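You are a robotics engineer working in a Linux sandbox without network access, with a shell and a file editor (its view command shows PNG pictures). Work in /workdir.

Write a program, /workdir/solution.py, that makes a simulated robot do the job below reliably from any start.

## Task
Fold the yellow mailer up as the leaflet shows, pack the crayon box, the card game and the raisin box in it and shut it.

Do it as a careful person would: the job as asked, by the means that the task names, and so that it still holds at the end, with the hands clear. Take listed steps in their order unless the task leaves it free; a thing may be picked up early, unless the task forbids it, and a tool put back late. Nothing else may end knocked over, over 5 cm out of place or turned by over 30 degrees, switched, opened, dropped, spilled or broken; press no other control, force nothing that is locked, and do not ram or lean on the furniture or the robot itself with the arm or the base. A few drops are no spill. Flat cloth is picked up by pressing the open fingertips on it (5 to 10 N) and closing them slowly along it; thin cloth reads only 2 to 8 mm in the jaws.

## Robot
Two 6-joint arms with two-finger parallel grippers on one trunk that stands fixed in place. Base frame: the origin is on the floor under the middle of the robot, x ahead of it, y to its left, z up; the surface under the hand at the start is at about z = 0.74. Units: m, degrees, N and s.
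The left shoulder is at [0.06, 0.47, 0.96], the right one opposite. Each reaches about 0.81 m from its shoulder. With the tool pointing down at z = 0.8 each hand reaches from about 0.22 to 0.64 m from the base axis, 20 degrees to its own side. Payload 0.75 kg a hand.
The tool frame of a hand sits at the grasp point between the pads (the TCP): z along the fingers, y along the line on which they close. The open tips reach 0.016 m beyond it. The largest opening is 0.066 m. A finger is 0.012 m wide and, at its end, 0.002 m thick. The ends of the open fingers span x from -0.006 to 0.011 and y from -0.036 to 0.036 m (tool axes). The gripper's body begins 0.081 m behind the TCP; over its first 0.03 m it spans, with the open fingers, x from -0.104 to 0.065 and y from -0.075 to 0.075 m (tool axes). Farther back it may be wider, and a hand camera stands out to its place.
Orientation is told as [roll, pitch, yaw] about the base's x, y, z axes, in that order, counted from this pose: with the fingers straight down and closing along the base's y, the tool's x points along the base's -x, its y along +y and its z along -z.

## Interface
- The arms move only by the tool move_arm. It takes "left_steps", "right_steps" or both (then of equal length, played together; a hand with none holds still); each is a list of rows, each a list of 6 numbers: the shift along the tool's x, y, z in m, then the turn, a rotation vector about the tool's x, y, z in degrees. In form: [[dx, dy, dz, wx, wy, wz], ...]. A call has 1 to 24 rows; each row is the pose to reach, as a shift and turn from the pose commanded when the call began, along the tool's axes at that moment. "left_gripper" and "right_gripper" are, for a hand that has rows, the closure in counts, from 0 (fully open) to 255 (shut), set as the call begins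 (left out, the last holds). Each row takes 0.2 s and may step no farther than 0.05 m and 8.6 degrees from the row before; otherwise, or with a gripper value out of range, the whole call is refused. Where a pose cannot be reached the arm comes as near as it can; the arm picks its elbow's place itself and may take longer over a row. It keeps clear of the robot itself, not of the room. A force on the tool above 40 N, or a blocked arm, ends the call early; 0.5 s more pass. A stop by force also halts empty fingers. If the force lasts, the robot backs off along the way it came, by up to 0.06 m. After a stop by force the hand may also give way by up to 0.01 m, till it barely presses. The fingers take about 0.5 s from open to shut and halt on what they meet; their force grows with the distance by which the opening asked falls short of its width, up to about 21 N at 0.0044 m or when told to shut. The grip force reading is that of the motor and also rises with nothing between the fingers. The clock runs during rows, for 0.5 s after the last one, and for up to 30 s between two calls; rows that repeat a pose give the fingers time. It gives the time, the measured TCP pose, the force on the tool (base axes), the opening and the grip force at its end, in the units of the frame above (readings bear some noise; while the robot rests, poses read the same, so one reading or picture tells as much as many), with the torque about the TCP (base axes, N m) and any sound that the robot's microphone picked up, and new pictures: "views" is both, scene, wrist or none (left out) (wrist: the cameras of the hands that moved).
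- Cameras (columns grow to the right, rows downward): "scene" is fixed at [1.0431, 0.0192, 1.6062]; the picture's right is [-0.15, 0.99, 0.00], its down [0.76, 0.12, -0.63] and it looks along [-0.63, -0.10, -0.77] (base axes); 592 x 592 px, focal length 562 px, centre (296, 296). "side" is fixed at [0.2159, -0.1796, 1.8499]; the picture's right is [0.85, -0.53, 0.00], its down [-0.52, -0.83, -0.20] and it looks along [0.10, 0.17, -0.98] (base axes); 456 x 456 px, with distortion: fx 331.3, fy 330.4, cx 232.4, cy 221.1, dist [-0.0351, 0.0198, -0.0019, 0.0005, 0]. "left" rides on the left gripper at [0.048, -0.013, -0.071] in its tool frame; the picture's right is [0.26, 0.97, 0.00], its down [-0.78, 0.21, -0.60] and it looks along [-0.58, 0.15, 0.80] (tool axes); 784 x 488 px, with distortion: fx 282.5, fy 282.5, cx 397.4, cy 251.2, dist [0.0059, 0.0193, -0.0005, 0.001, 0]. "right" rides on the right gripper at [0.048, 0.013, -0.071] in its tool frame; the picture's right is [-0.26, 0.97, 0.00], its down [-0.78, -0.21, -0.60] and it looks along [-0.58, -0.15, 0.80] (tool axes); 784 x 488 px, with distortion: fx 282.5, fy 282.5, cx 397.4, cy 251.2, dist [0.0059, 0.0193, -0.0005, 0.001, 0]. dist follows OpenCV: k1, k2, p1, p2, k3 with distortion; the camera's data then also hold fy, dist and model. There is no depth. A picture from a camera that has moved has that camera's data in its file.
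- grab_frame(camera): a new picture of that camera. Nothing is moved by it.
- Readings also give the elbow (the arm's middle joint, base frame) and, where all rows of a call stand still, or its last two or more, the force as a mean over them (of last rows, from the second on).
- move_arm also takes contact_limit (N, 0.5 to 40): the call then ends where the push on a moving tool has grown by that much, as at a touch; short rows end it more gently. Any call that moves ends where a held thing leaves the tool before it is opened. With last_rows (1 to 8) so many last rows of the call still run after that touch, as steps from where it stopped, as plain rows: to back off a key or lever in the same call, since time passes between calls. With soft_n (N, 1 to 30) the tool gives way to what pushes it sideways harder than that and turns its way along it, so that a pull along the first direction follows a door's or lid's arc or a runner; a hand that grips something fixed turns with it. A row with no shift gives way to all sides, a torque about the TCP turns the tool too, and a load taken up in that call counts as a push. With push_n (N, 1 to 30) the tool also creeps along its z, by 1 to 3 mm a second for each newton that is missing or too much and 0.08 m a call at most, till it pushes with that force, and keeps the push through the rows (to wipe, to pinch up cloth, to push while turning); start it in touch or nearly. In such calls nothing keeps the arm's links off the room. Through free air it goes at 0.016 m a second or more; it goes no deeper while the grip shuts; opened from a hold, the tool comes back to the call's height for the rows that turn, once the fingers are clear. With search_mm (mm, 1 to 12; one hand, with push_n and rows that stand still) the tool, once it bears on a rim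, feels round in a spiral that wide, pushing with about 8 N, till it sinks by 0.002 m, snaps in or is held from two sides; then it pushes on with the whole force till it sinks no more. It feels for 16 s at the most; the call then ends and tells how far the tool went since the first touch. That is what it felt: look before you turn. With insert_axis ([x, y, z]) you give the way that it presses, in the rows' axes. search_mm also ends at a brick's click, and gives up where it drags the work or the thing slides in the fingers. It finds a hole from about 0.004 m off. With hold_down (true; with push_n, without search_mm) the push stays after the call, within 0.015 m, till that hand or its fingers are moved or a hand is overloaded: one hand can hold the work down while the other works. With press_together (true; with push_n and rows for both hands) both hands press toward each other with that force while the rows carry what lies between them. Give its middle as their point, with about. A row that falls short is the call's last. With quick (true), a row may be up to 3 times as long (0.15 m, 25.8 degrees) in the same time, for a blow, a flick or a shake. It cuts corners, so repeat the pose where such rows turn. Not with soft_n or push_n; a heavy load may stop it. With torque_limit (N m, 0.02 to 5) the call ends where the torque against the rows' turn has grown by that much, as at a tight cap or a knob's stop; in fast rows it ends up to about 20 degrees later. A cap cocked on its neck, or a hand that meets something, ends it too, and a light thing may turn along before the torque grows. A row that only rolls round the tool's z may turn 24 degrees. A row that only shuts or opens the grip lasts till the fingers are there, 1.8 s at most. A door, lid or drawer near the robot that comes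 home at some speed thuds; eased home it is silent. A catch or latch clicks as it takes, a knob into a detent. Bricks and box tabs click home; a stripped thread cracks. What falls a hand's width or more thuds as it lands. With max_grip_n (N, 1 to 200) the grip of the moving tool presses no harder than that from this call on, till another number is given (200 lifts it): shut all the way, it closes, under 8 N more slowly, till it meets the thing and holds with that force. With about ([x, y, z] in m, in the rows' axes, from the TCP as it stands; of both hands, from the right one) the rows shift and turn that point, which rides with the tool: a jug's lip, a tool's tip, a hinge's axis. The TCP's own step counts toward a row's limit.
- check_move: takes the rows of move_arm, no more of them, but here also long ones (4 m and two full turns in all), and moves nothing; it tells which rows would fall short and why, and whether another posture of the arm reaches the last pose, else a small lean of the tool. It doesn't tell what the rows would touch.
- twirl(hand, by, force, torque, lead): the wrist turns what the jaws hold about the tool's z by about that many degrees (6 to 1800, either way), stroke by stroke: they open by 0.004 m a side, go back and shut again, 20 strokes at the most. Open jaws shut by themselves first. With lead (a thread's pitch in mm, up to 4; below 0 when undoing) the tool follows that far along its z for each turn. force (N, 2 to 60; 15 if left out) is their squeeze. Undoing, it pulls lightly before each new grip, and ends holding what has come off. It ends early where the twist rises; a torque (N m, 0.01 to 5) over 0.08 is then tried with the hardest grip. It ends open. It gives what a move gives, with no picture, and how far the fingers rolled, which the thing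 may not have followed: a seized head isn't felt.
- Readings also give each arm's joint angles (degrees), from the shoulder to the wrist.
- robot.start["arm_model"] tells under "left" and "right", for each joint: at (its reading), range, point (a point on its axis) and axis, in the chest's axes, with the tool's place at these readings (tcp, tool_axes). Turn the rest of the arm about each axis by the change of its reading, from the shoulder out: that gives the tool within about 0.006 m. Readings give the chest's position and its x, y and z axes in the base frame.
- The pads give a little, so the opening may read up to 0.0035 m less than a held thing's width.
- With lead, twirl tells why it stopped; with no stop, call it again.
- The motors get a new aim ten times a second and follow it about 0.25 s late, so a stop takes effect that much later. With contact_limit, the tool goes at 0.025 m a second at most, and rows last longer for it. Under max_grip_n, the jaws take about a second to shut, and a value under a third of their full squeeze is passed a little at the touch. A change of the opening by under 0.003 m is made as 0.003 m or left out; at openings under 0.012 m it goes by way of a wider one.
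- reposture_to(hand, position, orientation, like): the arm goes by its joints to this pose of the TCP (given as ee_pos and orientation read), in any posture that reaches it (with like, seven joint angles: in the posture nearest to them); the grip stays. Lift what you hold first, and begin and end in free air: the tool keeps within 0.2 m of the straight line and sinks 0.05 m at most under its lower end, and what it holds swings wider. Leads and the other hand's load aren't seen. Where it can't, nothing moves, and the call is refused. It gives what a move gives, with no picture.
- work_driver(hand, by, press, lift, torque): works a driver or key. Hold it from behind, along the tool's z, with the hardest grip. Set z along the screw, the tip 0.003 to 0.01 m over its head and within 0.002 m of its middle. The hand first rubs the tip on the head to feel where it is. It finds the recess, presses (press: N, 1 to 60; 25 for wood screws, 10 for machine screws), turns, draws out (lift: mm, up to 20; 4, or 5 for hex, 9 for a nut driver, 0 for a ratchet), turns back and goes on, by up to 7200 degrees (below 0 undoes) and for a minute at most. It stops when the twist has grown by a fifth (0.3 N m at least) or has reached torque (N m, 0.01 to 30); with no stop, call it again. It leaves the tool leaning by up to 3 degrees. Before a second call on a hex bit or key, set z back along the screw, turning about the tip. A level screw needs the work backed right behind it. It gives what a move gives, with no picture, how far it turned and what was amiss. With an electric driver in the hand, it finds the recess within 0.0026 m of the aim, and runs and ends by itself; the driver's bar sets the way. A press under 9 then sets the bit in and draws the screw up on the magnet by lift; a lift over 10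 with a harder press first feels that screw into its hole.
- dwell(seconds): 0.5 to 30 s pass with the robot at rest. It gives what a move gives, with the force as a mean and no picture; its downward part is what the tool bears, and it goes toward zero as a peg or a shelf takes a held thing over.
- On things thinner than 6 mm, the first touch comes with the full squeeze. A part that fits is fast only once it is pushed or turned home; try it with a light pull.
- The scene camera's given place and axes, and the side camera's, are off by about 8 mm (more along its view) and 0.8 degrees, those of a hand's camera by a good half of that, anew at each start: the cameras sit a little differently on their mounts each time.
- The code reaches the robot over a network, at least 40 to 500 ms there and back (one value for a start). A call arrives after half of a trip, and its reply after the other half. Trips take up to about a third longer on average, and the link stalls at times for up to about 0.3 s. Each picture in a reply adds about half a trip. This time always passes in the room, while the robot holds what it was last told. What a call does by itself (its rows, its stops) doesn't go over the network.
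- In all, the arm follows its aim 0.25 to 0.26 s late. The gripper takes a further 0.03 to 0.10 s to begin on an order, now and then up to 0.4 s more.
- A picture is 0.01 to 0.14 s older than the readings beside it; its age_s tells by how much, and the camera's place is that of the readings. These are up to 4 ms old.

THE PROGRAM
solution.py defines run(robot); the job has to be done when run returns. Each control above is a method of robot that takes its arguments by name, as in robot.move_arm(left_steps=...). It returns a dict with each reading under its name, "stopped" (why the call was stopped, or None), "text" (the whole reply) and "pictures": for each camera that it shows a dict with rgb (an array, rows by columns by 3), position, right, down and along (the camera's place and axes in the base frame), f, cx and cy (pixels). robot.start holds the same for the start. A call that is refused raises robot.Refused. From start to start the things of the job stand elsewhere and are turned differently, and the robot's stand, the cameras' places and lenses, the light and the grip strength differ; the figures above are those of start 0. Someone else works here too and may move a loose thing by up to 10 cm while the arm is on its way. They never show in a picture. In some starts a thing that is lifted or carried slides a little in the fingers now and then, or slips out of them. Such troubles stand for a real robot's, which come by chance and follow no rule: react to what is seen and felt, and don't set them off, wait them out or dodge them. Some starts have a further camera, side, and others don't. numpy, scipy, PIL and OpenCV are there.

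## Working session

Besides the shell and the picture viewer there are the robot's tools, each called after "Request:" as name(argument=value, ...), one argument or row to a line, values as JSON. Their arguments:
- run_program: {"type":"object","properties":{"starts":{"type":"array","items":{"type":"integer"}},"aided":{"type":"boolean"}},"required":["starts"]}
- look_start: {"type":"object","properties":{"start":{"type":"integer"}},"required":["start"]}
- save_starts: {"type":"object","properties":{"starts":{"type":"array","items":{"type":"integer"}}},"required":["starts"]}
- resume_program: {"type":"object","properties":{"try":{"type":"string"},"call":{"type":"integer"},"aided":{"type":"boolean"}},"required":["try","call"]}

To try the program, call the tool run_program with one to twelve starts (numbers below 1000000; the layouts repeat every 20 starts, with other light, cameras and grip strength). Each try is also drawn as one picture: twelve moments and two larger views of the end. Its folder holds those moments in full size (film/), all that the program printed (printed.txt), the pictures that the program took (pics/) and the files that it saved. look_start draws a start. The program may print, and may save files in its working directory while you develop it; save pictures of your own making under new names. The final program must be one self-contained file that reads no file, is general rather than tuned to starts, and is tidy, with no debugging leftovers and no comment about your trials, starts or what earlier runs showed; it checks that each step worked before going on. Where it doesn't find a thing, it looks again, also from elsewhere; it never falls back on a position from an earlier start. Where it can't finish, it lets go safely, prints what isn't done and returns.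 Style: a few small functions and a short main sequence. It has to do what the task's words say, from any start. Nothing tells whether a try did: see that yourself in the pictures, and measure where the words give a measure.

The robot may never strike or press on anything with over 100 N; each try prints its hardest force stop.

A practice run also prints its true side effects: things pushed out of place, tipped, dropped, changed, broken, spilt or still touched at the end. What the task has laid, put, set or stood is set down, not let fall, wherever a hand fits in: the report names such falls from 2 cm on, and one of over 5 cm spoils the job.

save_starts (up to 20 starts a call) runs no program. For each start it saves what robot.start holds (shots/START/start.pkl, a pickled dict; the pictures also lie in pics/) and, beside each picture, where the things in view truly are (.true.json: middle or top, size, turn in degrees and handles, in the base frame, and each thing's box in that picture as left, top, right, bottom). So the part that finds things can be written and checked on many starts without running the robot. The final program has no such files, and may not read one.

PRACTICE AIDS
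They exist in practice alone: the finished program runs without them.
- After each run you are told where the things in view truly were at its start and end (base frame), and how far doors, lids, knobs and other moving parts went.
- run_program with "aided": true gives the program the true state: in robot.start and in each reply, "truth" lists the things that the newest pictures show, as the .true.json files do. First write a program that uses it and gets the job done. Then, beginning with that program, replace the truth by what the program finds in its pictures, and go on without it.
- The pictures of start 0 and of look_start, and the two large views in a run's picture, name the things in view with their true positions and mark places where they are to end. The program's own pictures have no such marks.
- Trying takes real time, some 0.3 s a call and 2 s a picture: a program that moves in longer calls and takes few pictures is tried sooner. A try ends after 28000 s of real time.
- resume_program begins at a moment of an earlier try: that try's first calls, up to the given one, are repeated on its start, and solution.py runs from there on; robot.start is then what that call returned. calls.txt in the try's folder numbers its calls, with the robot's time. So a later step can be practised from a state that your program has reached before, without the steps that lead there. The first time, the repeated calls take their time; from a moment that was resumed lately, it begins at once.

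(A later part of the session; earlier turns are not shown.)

```bash
cd /workdir && ls src && wc -l src/*.py && cat src/mk
```

```text
clear.py
e.py
ed.py
leaf.pkl
lg
lib.py
mk
mock.py
mocklay.py
p1_arm.py
p2_model.py
p3_vision.py
p4_job.py
p5_move.py
p6_fold.py
q.py
shim.py
t.py
t_items.py
t_look.py
t_mask.py
tips.py
tr
   37 src/clear.py
   14 src/e.py
    8 src/ed.py
   19 src/lib.py
   65 src/mock.py
   30 src/mocklay.py
  337 src/p1_arm.py
   93 src/p2_model.py
  302 src/p3_vision.py
  214 src/p4_job.py
  293 src/p5_move.py
  449 src/p6_fold.py
   14 src/q.py
   81 src/shim.py
    5 src/t.py
   22 src/t_items.py
   32 src/t_look.py
   17 src/t_mask.py
   11 src/tips.py
 2043 total
#!/bin/bash
# mk            -> final program;  mk dbg [exp.py] -> with debugging shim
cd /workdir/src; if [ -z "$1" ]; then cat p?_*.py; else cat p?_*.py clear.py shim.py $2; fi > ../solution.py; python -m py_compile ../solution.py; rm -rf ../__pycache__
```

```bash
cd /workdir && cat src/p6_fold.py
```

```text
# ---------------------------------------------------------------- folding the tray

# A crease springs back by about half of its fold, and by less once it has been held a while.
SETTING_TIME = 30
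Flap = namedtuple('Flap', 'root out length')
BACK_EAR = Flap((94.8, 85), np.array([1, 0]), 52.2)
FRONT_EAR = Flap((94.8, -85), np.array([1, 0]), 52.2)
FRONT_CORNER = Flap((108, -56.5), np.array([0, -1]), 62)
FRONT_END = Flap((60, -56.5), np.array([0, -1]), 64.5)
INNER_WALL = Flap((166.7, 0), np.array([1, 0]), 66)
# Grips on a back ear: the spot, the fingers' slant toward the lid and their turn.
CRANK_GRIP = ((129, 86), 35, 180)
STEADYING_GRIP = ((129, 97), 47, 0)


def hold_down(hand, u, v, lean, tilt, turn):
    T = hand.tip((u, v, 3), lean, tilt, turn)
    hand.approach(raised(T, 0.11), 0)
    hand.move([raised(T, dz) for dz in (0.02, 0.005, -0.0015)])
    hand.bear(11)


def hold_base(hand):
    hold_down(hand, 35, 20, 22, 0, 100)


def finger_at(hand, flap, r, z, lean, gap=60, side=0):
    """The open hand with its outer fingertip r out from a flap's crease and z up."""
    p = np.r_[flap.root + r * flap.out, z]
    return hand.tip(p, lean, 0, 180, -gap / 2) if flap.out[0] else hand.tip(p, side, lean, -90, gap / 2)


def pry(hand, flap, top, lean=8, force=5, gently=False):
    """Starts a flat flap: a fingertip on the table presses against its edge and rises."""
    def edge(a, off=0):
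        return finger_at(hand, flap, *flap.length * unit(a) + [off, table], lean)

    table = -3
    hand.approach(finger_at(hand, flap, flap.length + 9, 100, 18), 60)
    hand.move(raised(edge(0, 9), 0.018), free=True)
    hand.move(edge(0, 9), step=12)
    table += (hand.at() - hand.goal())[2, 3] * 1e3
    hand.move(edge(0), -np.r_[force * flap.out, 3.5], step=4)
    for a in np.linspace(0, top, 2 + top // 14)[1:]:
        c, s = unit(a - 10)
        hand.move(edge(a), -(force if a < 42 else 2.5) * np.r_[c * flap.out, s], step=4)
    if gently:
        hand.arms.wait(8)
        top = 7
        hand.move(edge(top), -np.r_[3 * flap.out, 0], step=2)
    hand.move(edge(top, flap.length * (unit(top / 2) - unit(top))[0] + 14), step=15)


def swing(hand, flap, start, end, force, lean, over, gap=60, side=0):
    """Turns a started flap on, its edge lying on the leaning finger; gives the finger's poses."""
    over = min(over, (flap.length * unit(start)[1] - 2) / unit(lean)[0])

    def under(a, gap=gap, side=side):
        r, z = flap.length * unit(a) - over * unit(max(90 - lean, a)) + 1.5 * unit(a - 90)
        return finger_at(hand, flap, r, z + 1.5, lean, gap, side)

    hand.approach(finger_at(hand, flap, flap.length + 8, 100, lean), 60)
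    hand.move([finger_at(hand, flap, flap.length + r, z, lean) for r, z in ((8, 30), (4, 3))], step=20)
    hand.move(under(start, 60, 0), step=8)
    for part, jaws in zip(np.array_split(np.arange(end, start, -12)[::-1], 3),
                          ((60, 0), (gap, side), (gap, side))):
        c, s = unit(part[-1])
        hand.move([under(a, *jaws) for a in part], force * np.r_[-s * flap.out, c], jaws[0], step=12)
    return under


def start_back_ear(hand):
    hold_down(hand.other, 60, 35, 12, 0, 100)
    pry(hand, BACK_EAR, 40)


def fold_back_ear(hand):
    hold_down(hand.other, 72, 0, 10, 0, 100)
    under = swing(hand, BACK_EAR, hand.angle('back_ear'), 166, 1.5, 25, 14)
    hand.arms.wait(3)
    hand.move([under(a) for a in range(154, 60, -12)], step=6)


def ear_grip(hand, spot, slant, turn, wall):
    return hand.tip((*spot, 1.5), 90, 0, turn, 0, slant, 'back_ear', back=wall,
                    back_ear=min(78 + wall / 3, 88))


def take_back_ear(hand, spot, slant, turn):
    wall = hand.angle('back')
    hand.approach(raised(ear_grip(hand, spot, slant - 18, turn, wall), 0.05), 40)
    hand.move(ear_grip(hand, spot, slant, turn, wall), step=15)
    hand.pinch('a back ear')


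def crank_back(job, end):
    """Turns the back wall up by both ears, carries it to the tray's site and keeps hold of it."""
    def crank(angles, goal, push):
        ways = {name: [] for name in HANDS}
        for a, job.place in zip(np.linspace(*angles, 5), places_between(job.place, goal)):
            for name, hand in job.hands.items():
                ways[name].append(ear_grip(hand, *CRANK_GRIP, a) @ misses[name])
        job.arms.move(ways, push=dict.fromkeys(HANDS, (0, 0, push)), step=10)

    start, over = job.box['back'], max(50, job.box['back'])
    for hand in job.hands.values():
        take_back_ear(hand, *CRANK_GRIP)
    misses = {name: inv(hand.goal()) @ hand.at() for name, hand in job.hands.items()}
    # Pushing down helps only once the pinched spot has come over the crease.
    crank((start, over), job.place, 1)
    crank((over, over), TRAY_SITE, 2.5)
    crank((over, end), TRAY_SITE, -3)
    job.box['back'] = end


def raise_back(job):
    """Creases the back wall so far that the lid stays off the table."""
    crank_back(job, 92)
    job.arms.wait(SETTING_TIME)
    job.arms.move({name: [about_back(hand, a) for a in (-15, -30, -42)]
                   for name, hand in job.hands.items()}, step=12)
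    for hand in job.hands.values():
        hand.release()


def about_back(hand, angle):
    """The hand's pose, turned on about the back wall's crease."""
    axis, point = panel_frames(hand.job.box)[1]['back']
    return pose(point, from_rotvec(axis * angle)) @ pose(-point) @ hand.goal()


def start_front_ear(hand):
    hold_down(hand.other, 35, -45, 22, 0, 100)
    pry(hand, FRONT_EAR, 29)


def loosen_front(hand):
    """Lifts the stiff front wall a little, from under the root of its started ear."""
    hold_down(hand.other, -50, 5, 25, 0, 100)
    pry(hand, FRONT_CORNER, 25, 17, 4, gently=True)


def start_front(hand):
    hold_down(hand.other, 5, 10, 25, 0, 100)
    pry(hand, FRONT_END, 52, 17, 3.5)


def fold_front(hand):
    """Flattens the started ear, and folds the front wall so far over that it stays upright."""
    def behind(a):
        r, z = 50 * unit(a) + 1.5 * unit(a - 90)
        return finger_at(hand, FRONT_END, r, z + 1.5, 15, 30, 27)

    hold_down(hand.other, -8, 38, 17, -3, 78)
    if hand.angle('front') < 45:
        hand.approach(hand.tip((132, -82, 100), 20, 0, 180), 0)
        hand.move([hand.tip((132, -82, z), 20, 0, 180) for z in (40, 20, 3, 0, 0, 40, 100)])
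    swing(hand, FRONT_END, min(hand.angle('front'), 60), 96, 2.5, 15, 18, 30, 27)
    for a, force in ((110, 3.5), (125, 4), (140, 5), (154, 6)):
        hand.move(behind(a), force * np.r_[0, unit(a)[::-1]], step=4, rest=3)
    hand.arms.wait(SETTING_TIME)
    hand.move([behind(a) for a in range(148, 65, -12)], step=5)


def fold_front_ear(hand):
    """Twists a front ear in, holding it from above."""
    def grip(a, wall=88):
        return hand.tip((131, -100, 1.5), 0, 90, 90 + max(0, 5 - a), on='front_ear', front_ear=a, front=wall)

    start, wall = hand.angle('front_ear'), hand.angle('front')
    hold_base(hand.other)
    hand.approach(raised(grip(start, wall), 0.07), 40)
    hand.move([grip(a, wall) for a in np.linspace(start, max(start, 10), 4)], step=15)
    hand.pinch('the front ear')
    hand.move([grip(a) for a in np.linspace(max(start, 10), 155, 12)], turn=8)
    hand.arms.wait(SETTING_TIME)
    hand.move([grip(a) for a in np.linspace(155, 88, 5)], turn=8)
    hand.pinch('the folded ear')
    hand.job.locked.update(hand.folds(front_ear=90))
    hand.jaws(30)


def take_front_wall(hand):
    way = [hand.tip(p, 25, tilt, -90) for p, tilt in (
        ((170, -85, 110), 10), ((10, -75, 90), 15), ((-15, -57, 76), 15), ((-15, -57, 60), 10),
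        ((-15, -57, 44), 2))]
    hand.approach(way[0], 30)
    hand.move(way[1:3], free=True)
    hand.move(way[3:], step=12)
    hand.pinch('the front wall')


def leave_front_wall(hand):
    hand.bearing = 0
    hand.move(hand.at(), grip=30, rest=2)
    hand.move([hand.tip(p, 25, 15, -90) for p in ((-15, -57, 76), (10, -75, 90))], step=20)


def square_up(job):
    """Brings the tray back to its site by its front wall, if it has slid."""
    def draw(hand):
        take_front_wall(hand)
        follow, way = hand.hold_on('base'), []
        for job.place in places_between(job.place, TRAY_SITE):
            way.append(follow())
        hand.move(way, (0, 0, 0.5), step=8, turn=2)
        leave_front_wall(hand)

    job.attempt('squaring the tray', lambda: draw(job.hands['left' if job.box['y'] > 0 else 'right']),
                lambda: is_at(job, TRAY_SITE, (0.02, 4)))


def start_inner_wall(hand):
    hold_base(hand.other)
    pry(hand, INNER_WALL, 72)


def stand_back(hand):
    """Turns the back wall nearly upright by an ear and keeps hold of it."""
    take_back_ear(hand, *STEADYING_GRIP)
    follow = hand.hold_on('back')
    for angle, force in ((58, 2), (72, 3), (86, 4)):
        hand.move(follow(back=angle), (0, 0, -force), turn=3)
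    hand.bearing = 4
    hand.job.look({'back': 86})
    if not 76 < hand.angle('back') < 90:
        raise Mishap('the back wall does not stand')


def crease_top(hand):
    """Takes a side flap between the fingers, and bends its narrow top over their tips."""
    def scoop(u, z):
        return hand.tip((u, -5, z), 50, 0, 180, -25)

    def nip(outer, top, ahead):
        u, z = (163.4, 1.5) - ahead * unit(top)
        return hand.tip((u, -5, z), 90 - top, 0, 180, on='outer', outer=outer)

    hold_down(hand.other, 40, -8, 14, 6, 0)
    hand.approach(scoop(245, 50), 50)
    hand.move(scoop(243, 12), free=True)
    hand.move(scoop(240, 5))
    hand.move([scoop(190, 6), scoop(170, 8)], (-1.5, 0, 0), step=10)
    hand.move(scoop(161, 18), (-2, 0, 1), step=5)
    hand.move(nip(38, 2, 6), (-1, 0, 1.5), 0, rest=3)
    hand.pinch('the side flap')
    for stage in ((28, 30, 3), (16, 60, 0), (6, 90, -1.5), (0, 108, -2), (0, 124, -3)):
        hand.move(nip(*stage), (0, 0, -4), step=5, turn=5)
    hand.arms.wait(SETTING_TIME)
    hand.move([nip(6, 90, -2), nip(14, 66, -2)], step=10)
    hand.jaws(20)
    hand.move(hand.goal() @ pose([0, 0, -0.085]))


def astride(hand, u, z, gap=0, lean=0, turn=0, v=-8):
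    """The hand over a side wall with its inner fingertip at u and z, its slim side to the lid."""
    return hand.tip((u, v - turn / 5, z), lean, 8 + turn / 12, turn, -gap / 2)


def wrap_side(hand, v):
    """Wedges a side wall up, takes its top between the fingers and wraps it over the ears."""
    def wedge(u, z, turn=-180):
        return hand.tip((u, v - 14, z), 48, 0, turn)

    def under(a):
        u, z = (99.8, 1.5) + (38 + a / 5) * unit(a)
        return astride(hand, u, z, 64, 49 - a / 10, -np.interp(a, (45, 88), (85, 58)), v)

    hand.approach(wedge(200, 60), 0)
    hand.move(wedge(185, 12), free=True)
    for u, z, force in ((176, 4, 0), (158, 4, 3), (150, 8, 5), (142, 16, 5)):
        hand.move(wedge(u, z), (-force, 0, 0), step=6)
    hand.move([wedge(138, 22, -135), wedge(134, 28, -90)], (-2, 0, 1), turn=8)
    for part in ((45, 55, 66), (77, 88)):
        hand.move([under(a) for a in part], (-2, 0, 0.3), 64, step=8)
    for u, z, gap, lean, turn in ((102, 75, 64, 40, -50), (70, 72, 64, 40, -46), (60, 65, 50, 28, -20),
                                  (62, 55, 42, 18, -5), (66, 40, 36, 11, 0), (70, 24, 32, 4, 0)):
        hand.press_on(astride(hand, u, z, gap, lean, turn, v), (-gap / 50, 0, -0.7), gap, step=6, turn=3)
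        if np.linalg.norm((hand.at() - hand.goal())[:3, 3]) > 0.022:
            raise Mishap('the fingers are caught')


def hold_side(hand):
    hand.approach(astride(hand, 95, 90), 30)
    hand.move(astride(hand, 95, 16), step=15)
    hand.jaws(0)
    hand.bear(6)


def seat_tabs(hand):
    """Squeezes a rolled wall home, and eases the grip so that its tabs drop into their slots."""
    hand.press_on(astride(hand, 73, 6, 32), (0, 0, -1), 32, step=6, max_grip_n=200)
    hand.press_on(astride(hand, 94, 15), grip=0, rest=3)
    if hand.opening() < 11:
        hand.press_on(astride(hand, 94, 15), grip=0, rest=4, max_grip_n=4)
        hand.press_on(astride(hand, 94, 7), (0, 0, -3), step=2, rest=2)


def is_locked(hand):
    return f'{hand.name} top' in hand.job.locked


def press_top(hand):
    hand.approach(astride(hand, 93, 105), 0)
    hand.move(astride(hand, 93, 76), free=True)
    hand.move(astride(hand, 93, 66), (0, 0, -8), step=4)


def roll_side(hand):
    """Rolls a side wall over the ears until its tabs click into the base."""
    job, keeper, clicks = hand.job, hand.other, hand.arms.clicks
    if not keeper.bearing:
        square_up(job)
        (hold_side if is_locked(keeper) else stand_back)(keeper)
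    if hand.angle('outer') > 80:
        press_top(hand)
    else:
        wrap_side(hand, 5 if is_locked(keeper) else -8)
        for _ in range(5):
            seat_tabs(hand)
            if job.arms.clicks > clicks or hand.opening() > 16:
                break
            if not is_locked(keeper):
                keeper.press_on([about_back(keeper, a) for a in (6, -4, 0)], (0, 0, -4), turn=1)
    if job.arms.clicks > clicks:
        job.locked.update(hand.folds(outer=90, top=81, inner=99, back_ear=90))


def crease(hand, name, action, least, expected, **others):
    """Repeats an action until the crease rests at the least angle or more."""
    hand.job.attempt(f'folding the {crease_of(hand.name, name)}', lambda: action(hand),
                     lambda: hand.angle(name) >= least, hand.folds(**{name: expected}, **others))


def fold_tray(job):
    left, right = job.hands.values()
    for hand in (left, right):
        crease(hand, 'back_ear', start_back_ear, 10, 21)
        crease(hand, 'back_ear', fold_back_ear, 80, 89)
    job.attempt('raising the back', lambda: raise_back(job), lambda: job.box['back'] >= 30,
                {'back': 43, 'lid': 0, 'left back_ear': 88, 'right back_ear': 88})
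    crease(right, 'front_ear', start_front_ear, 10, 20)
    crease(right, 'front', loosen_front, 2.5, 5, front_ear=20)
    crease(left, 'front', start_front, 12, 20)
    job.attempt('folding the front', lambda: fold_front(right), lambda: job.box['front'] >= 82,
                {'front': 87, 'left front_ear': -15, 'right front_ear': -15})
    for hand in (right, left):
        square_up(job)
        crease(hand, 'front_ear', fold_front_ear, 82, 90)
        job.attempt(f'starting the {hand.name} wall', lambda: start_inner_wall(hand),
                    lambda: hand.angle('top') + hand.angle('inner') >= 15, hand.folds(inner=26))
    for hand in (right, left):
        square_up(job)
        job.attempt(f'creasing the {hand.name} wall', lambda: crease_top(hand),
                    lambda: hand.angle('top') + hand.angle('inner') >= 50,
                    hand.folds(outer=15, top=62, inner=10))
    for hand, keeper in ((right, left), (left, None)):
        job.attempt(f'locking the {hand.name} wall', lambda: roll_side(hand), lambda: is_locked(hand),
                    hand.folds(back=88, outer=50, top=60, inner=50), keeper=keeper)


# ---------------------------------------------------------------- shutting the mailer

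def crease_tuck(hand):
    """Rolls the tuck flap over, holding it from the side."""
    def grip(a, off=0):
        return hand.tip((55, 250, 1.5), 90, 0, 0, 0, 25, 'tuck', tuck=a, lid=0) @ pose([0, 0, -off])

    start = hand.angle('tuck')
    hand.approach(grip(start, 0.08), 30)
    hand.move(grip(start), step=20)
    hand.pinch('the tuck flap')
    hand.move([grip(a) for a in np.linspace(start, 115, 10)], (0, 0, -1), turn=6)
    hand.arms.wait(SETTING_TIME)
    hand.move([grip(a) for a in np.linspace(115, 60, 5)], turn=6)
    hand.jaws(16)
    hand.move(grip(60, 0.09))


def crease_wing(hand):
    """Pushes a wing of the lid over, while the other hand holds the tray by its front wall."""
    def behind(a, off=2, r=44, give=8):
        p = hand.spot((87 + r, 178, -off), 'wing', wing=a, lid=give * unit(a)[0])
        return hand.tip(p, 65, 0, 90, head=22 - 0.27 * a)

    keeper = hand.other
    take_front_wall(keeper)
    keeper.bear(6)
    hand.approach(behind(0, 0, 110, 0), 0)
    hand.move([behind(0, 18, 75, 0), behind(0, 12, 44, 0)], free=True)
    for part in np.array_split(np.linspace(0, 160, 13)[1:], 6):
        hand.move([behind(a) for a in part], 1.7 * np.r_[unit(-90 - part.mean()), 0], step=10)
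    hand.arms.wait(SETTING_TIME)
    hand.move([behind(a, give=0) for a in np.linspace(160, 70, 7)], step=8)
    hand.move(behind(70, 70, 44, 0))
    leave_front_wall(keeper)


def shut_lid(hand):
    """Takes the lid's corner between the open fingers, steers the flap in and presses the lid home."""
    def fork(lid, tuck, tilt):
        p = hand.spot((10, 272 - lid / 10, 0), 'tuck', lid=lid, tuck=tuck)
        return hand.tip(p, 28, tilt, -90, 23) @ pose([0.009, 0, 0])

    def press(lid, tilt):
        p = hand.spot((10, 196, 0), 'lid', lid=lid)
        return hand.tip(p, 28, tilt, -90, -23) @ pose([0.009, 0, 0])

    if hand.angle('lid') < 62:
        hand.approach(raised(fork(0, 55, 5), 0.04), 46)
        for stage in ((0, 55, 2), (7, 68, -3), (10, 90, -9), (12, 110, -15)):
            hand.press_on(fork(*stage), (0, 0, -2.5), step=8)
        for lid in (30, 45, 55, 61, 67):
            hand.press_on(fork(lid, 110, min(lid - 27, 37)), (0, 0.7, -1.8), step=8)
        hand.press_on(press(71, 15), (0, -0.5, -2), step=8)
    else:
        hand.approach(raised(press(60, 5), 0.02), 46)
    for lid, tilt, force in ((80, 5, 3), (90, -5, 6), (90, -5, 12)):
        hand.press_on(press(lid, tilt), (0, 0, -force), step=8)


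def close_up(job):
    left, right = job.hands.values()
    crease(right, 'tuck', crease_tuck, 42, 54, lid=0)
    for hand in (right, left):
        square_up(job)
        crease(hand, 'wing', crease_wing, 86, 98, lid=0)
    crease(left, 'lid', shut_lid, 86, 90, tuck=90)


def pack_all(job):
    square_up(job)
    for name in CARTONS:
        job.attempt(f'packing the {name}', lambda: pack(job, name), lambda: is_packed(job, name),
                    tries=5)


def run(robot):
    job = Job(robot)
    stages = [('laying the blank out', lay_out), ('folding the tray', fold_tray),
              ('packing the cartons', pack_all), ('shutting the mailer', close_up)]
    for i, (_, stage) in enumerate(stages):
        try:
            stage(job)
        except (Failure, Mishap) as trouble:
            job.withdraw()
            print(f'Stopped, since {trouble}. Not done:', ', '.join(dict(stages[i:])))
            return
    print('The mailer is folded, packed and shut.')
```

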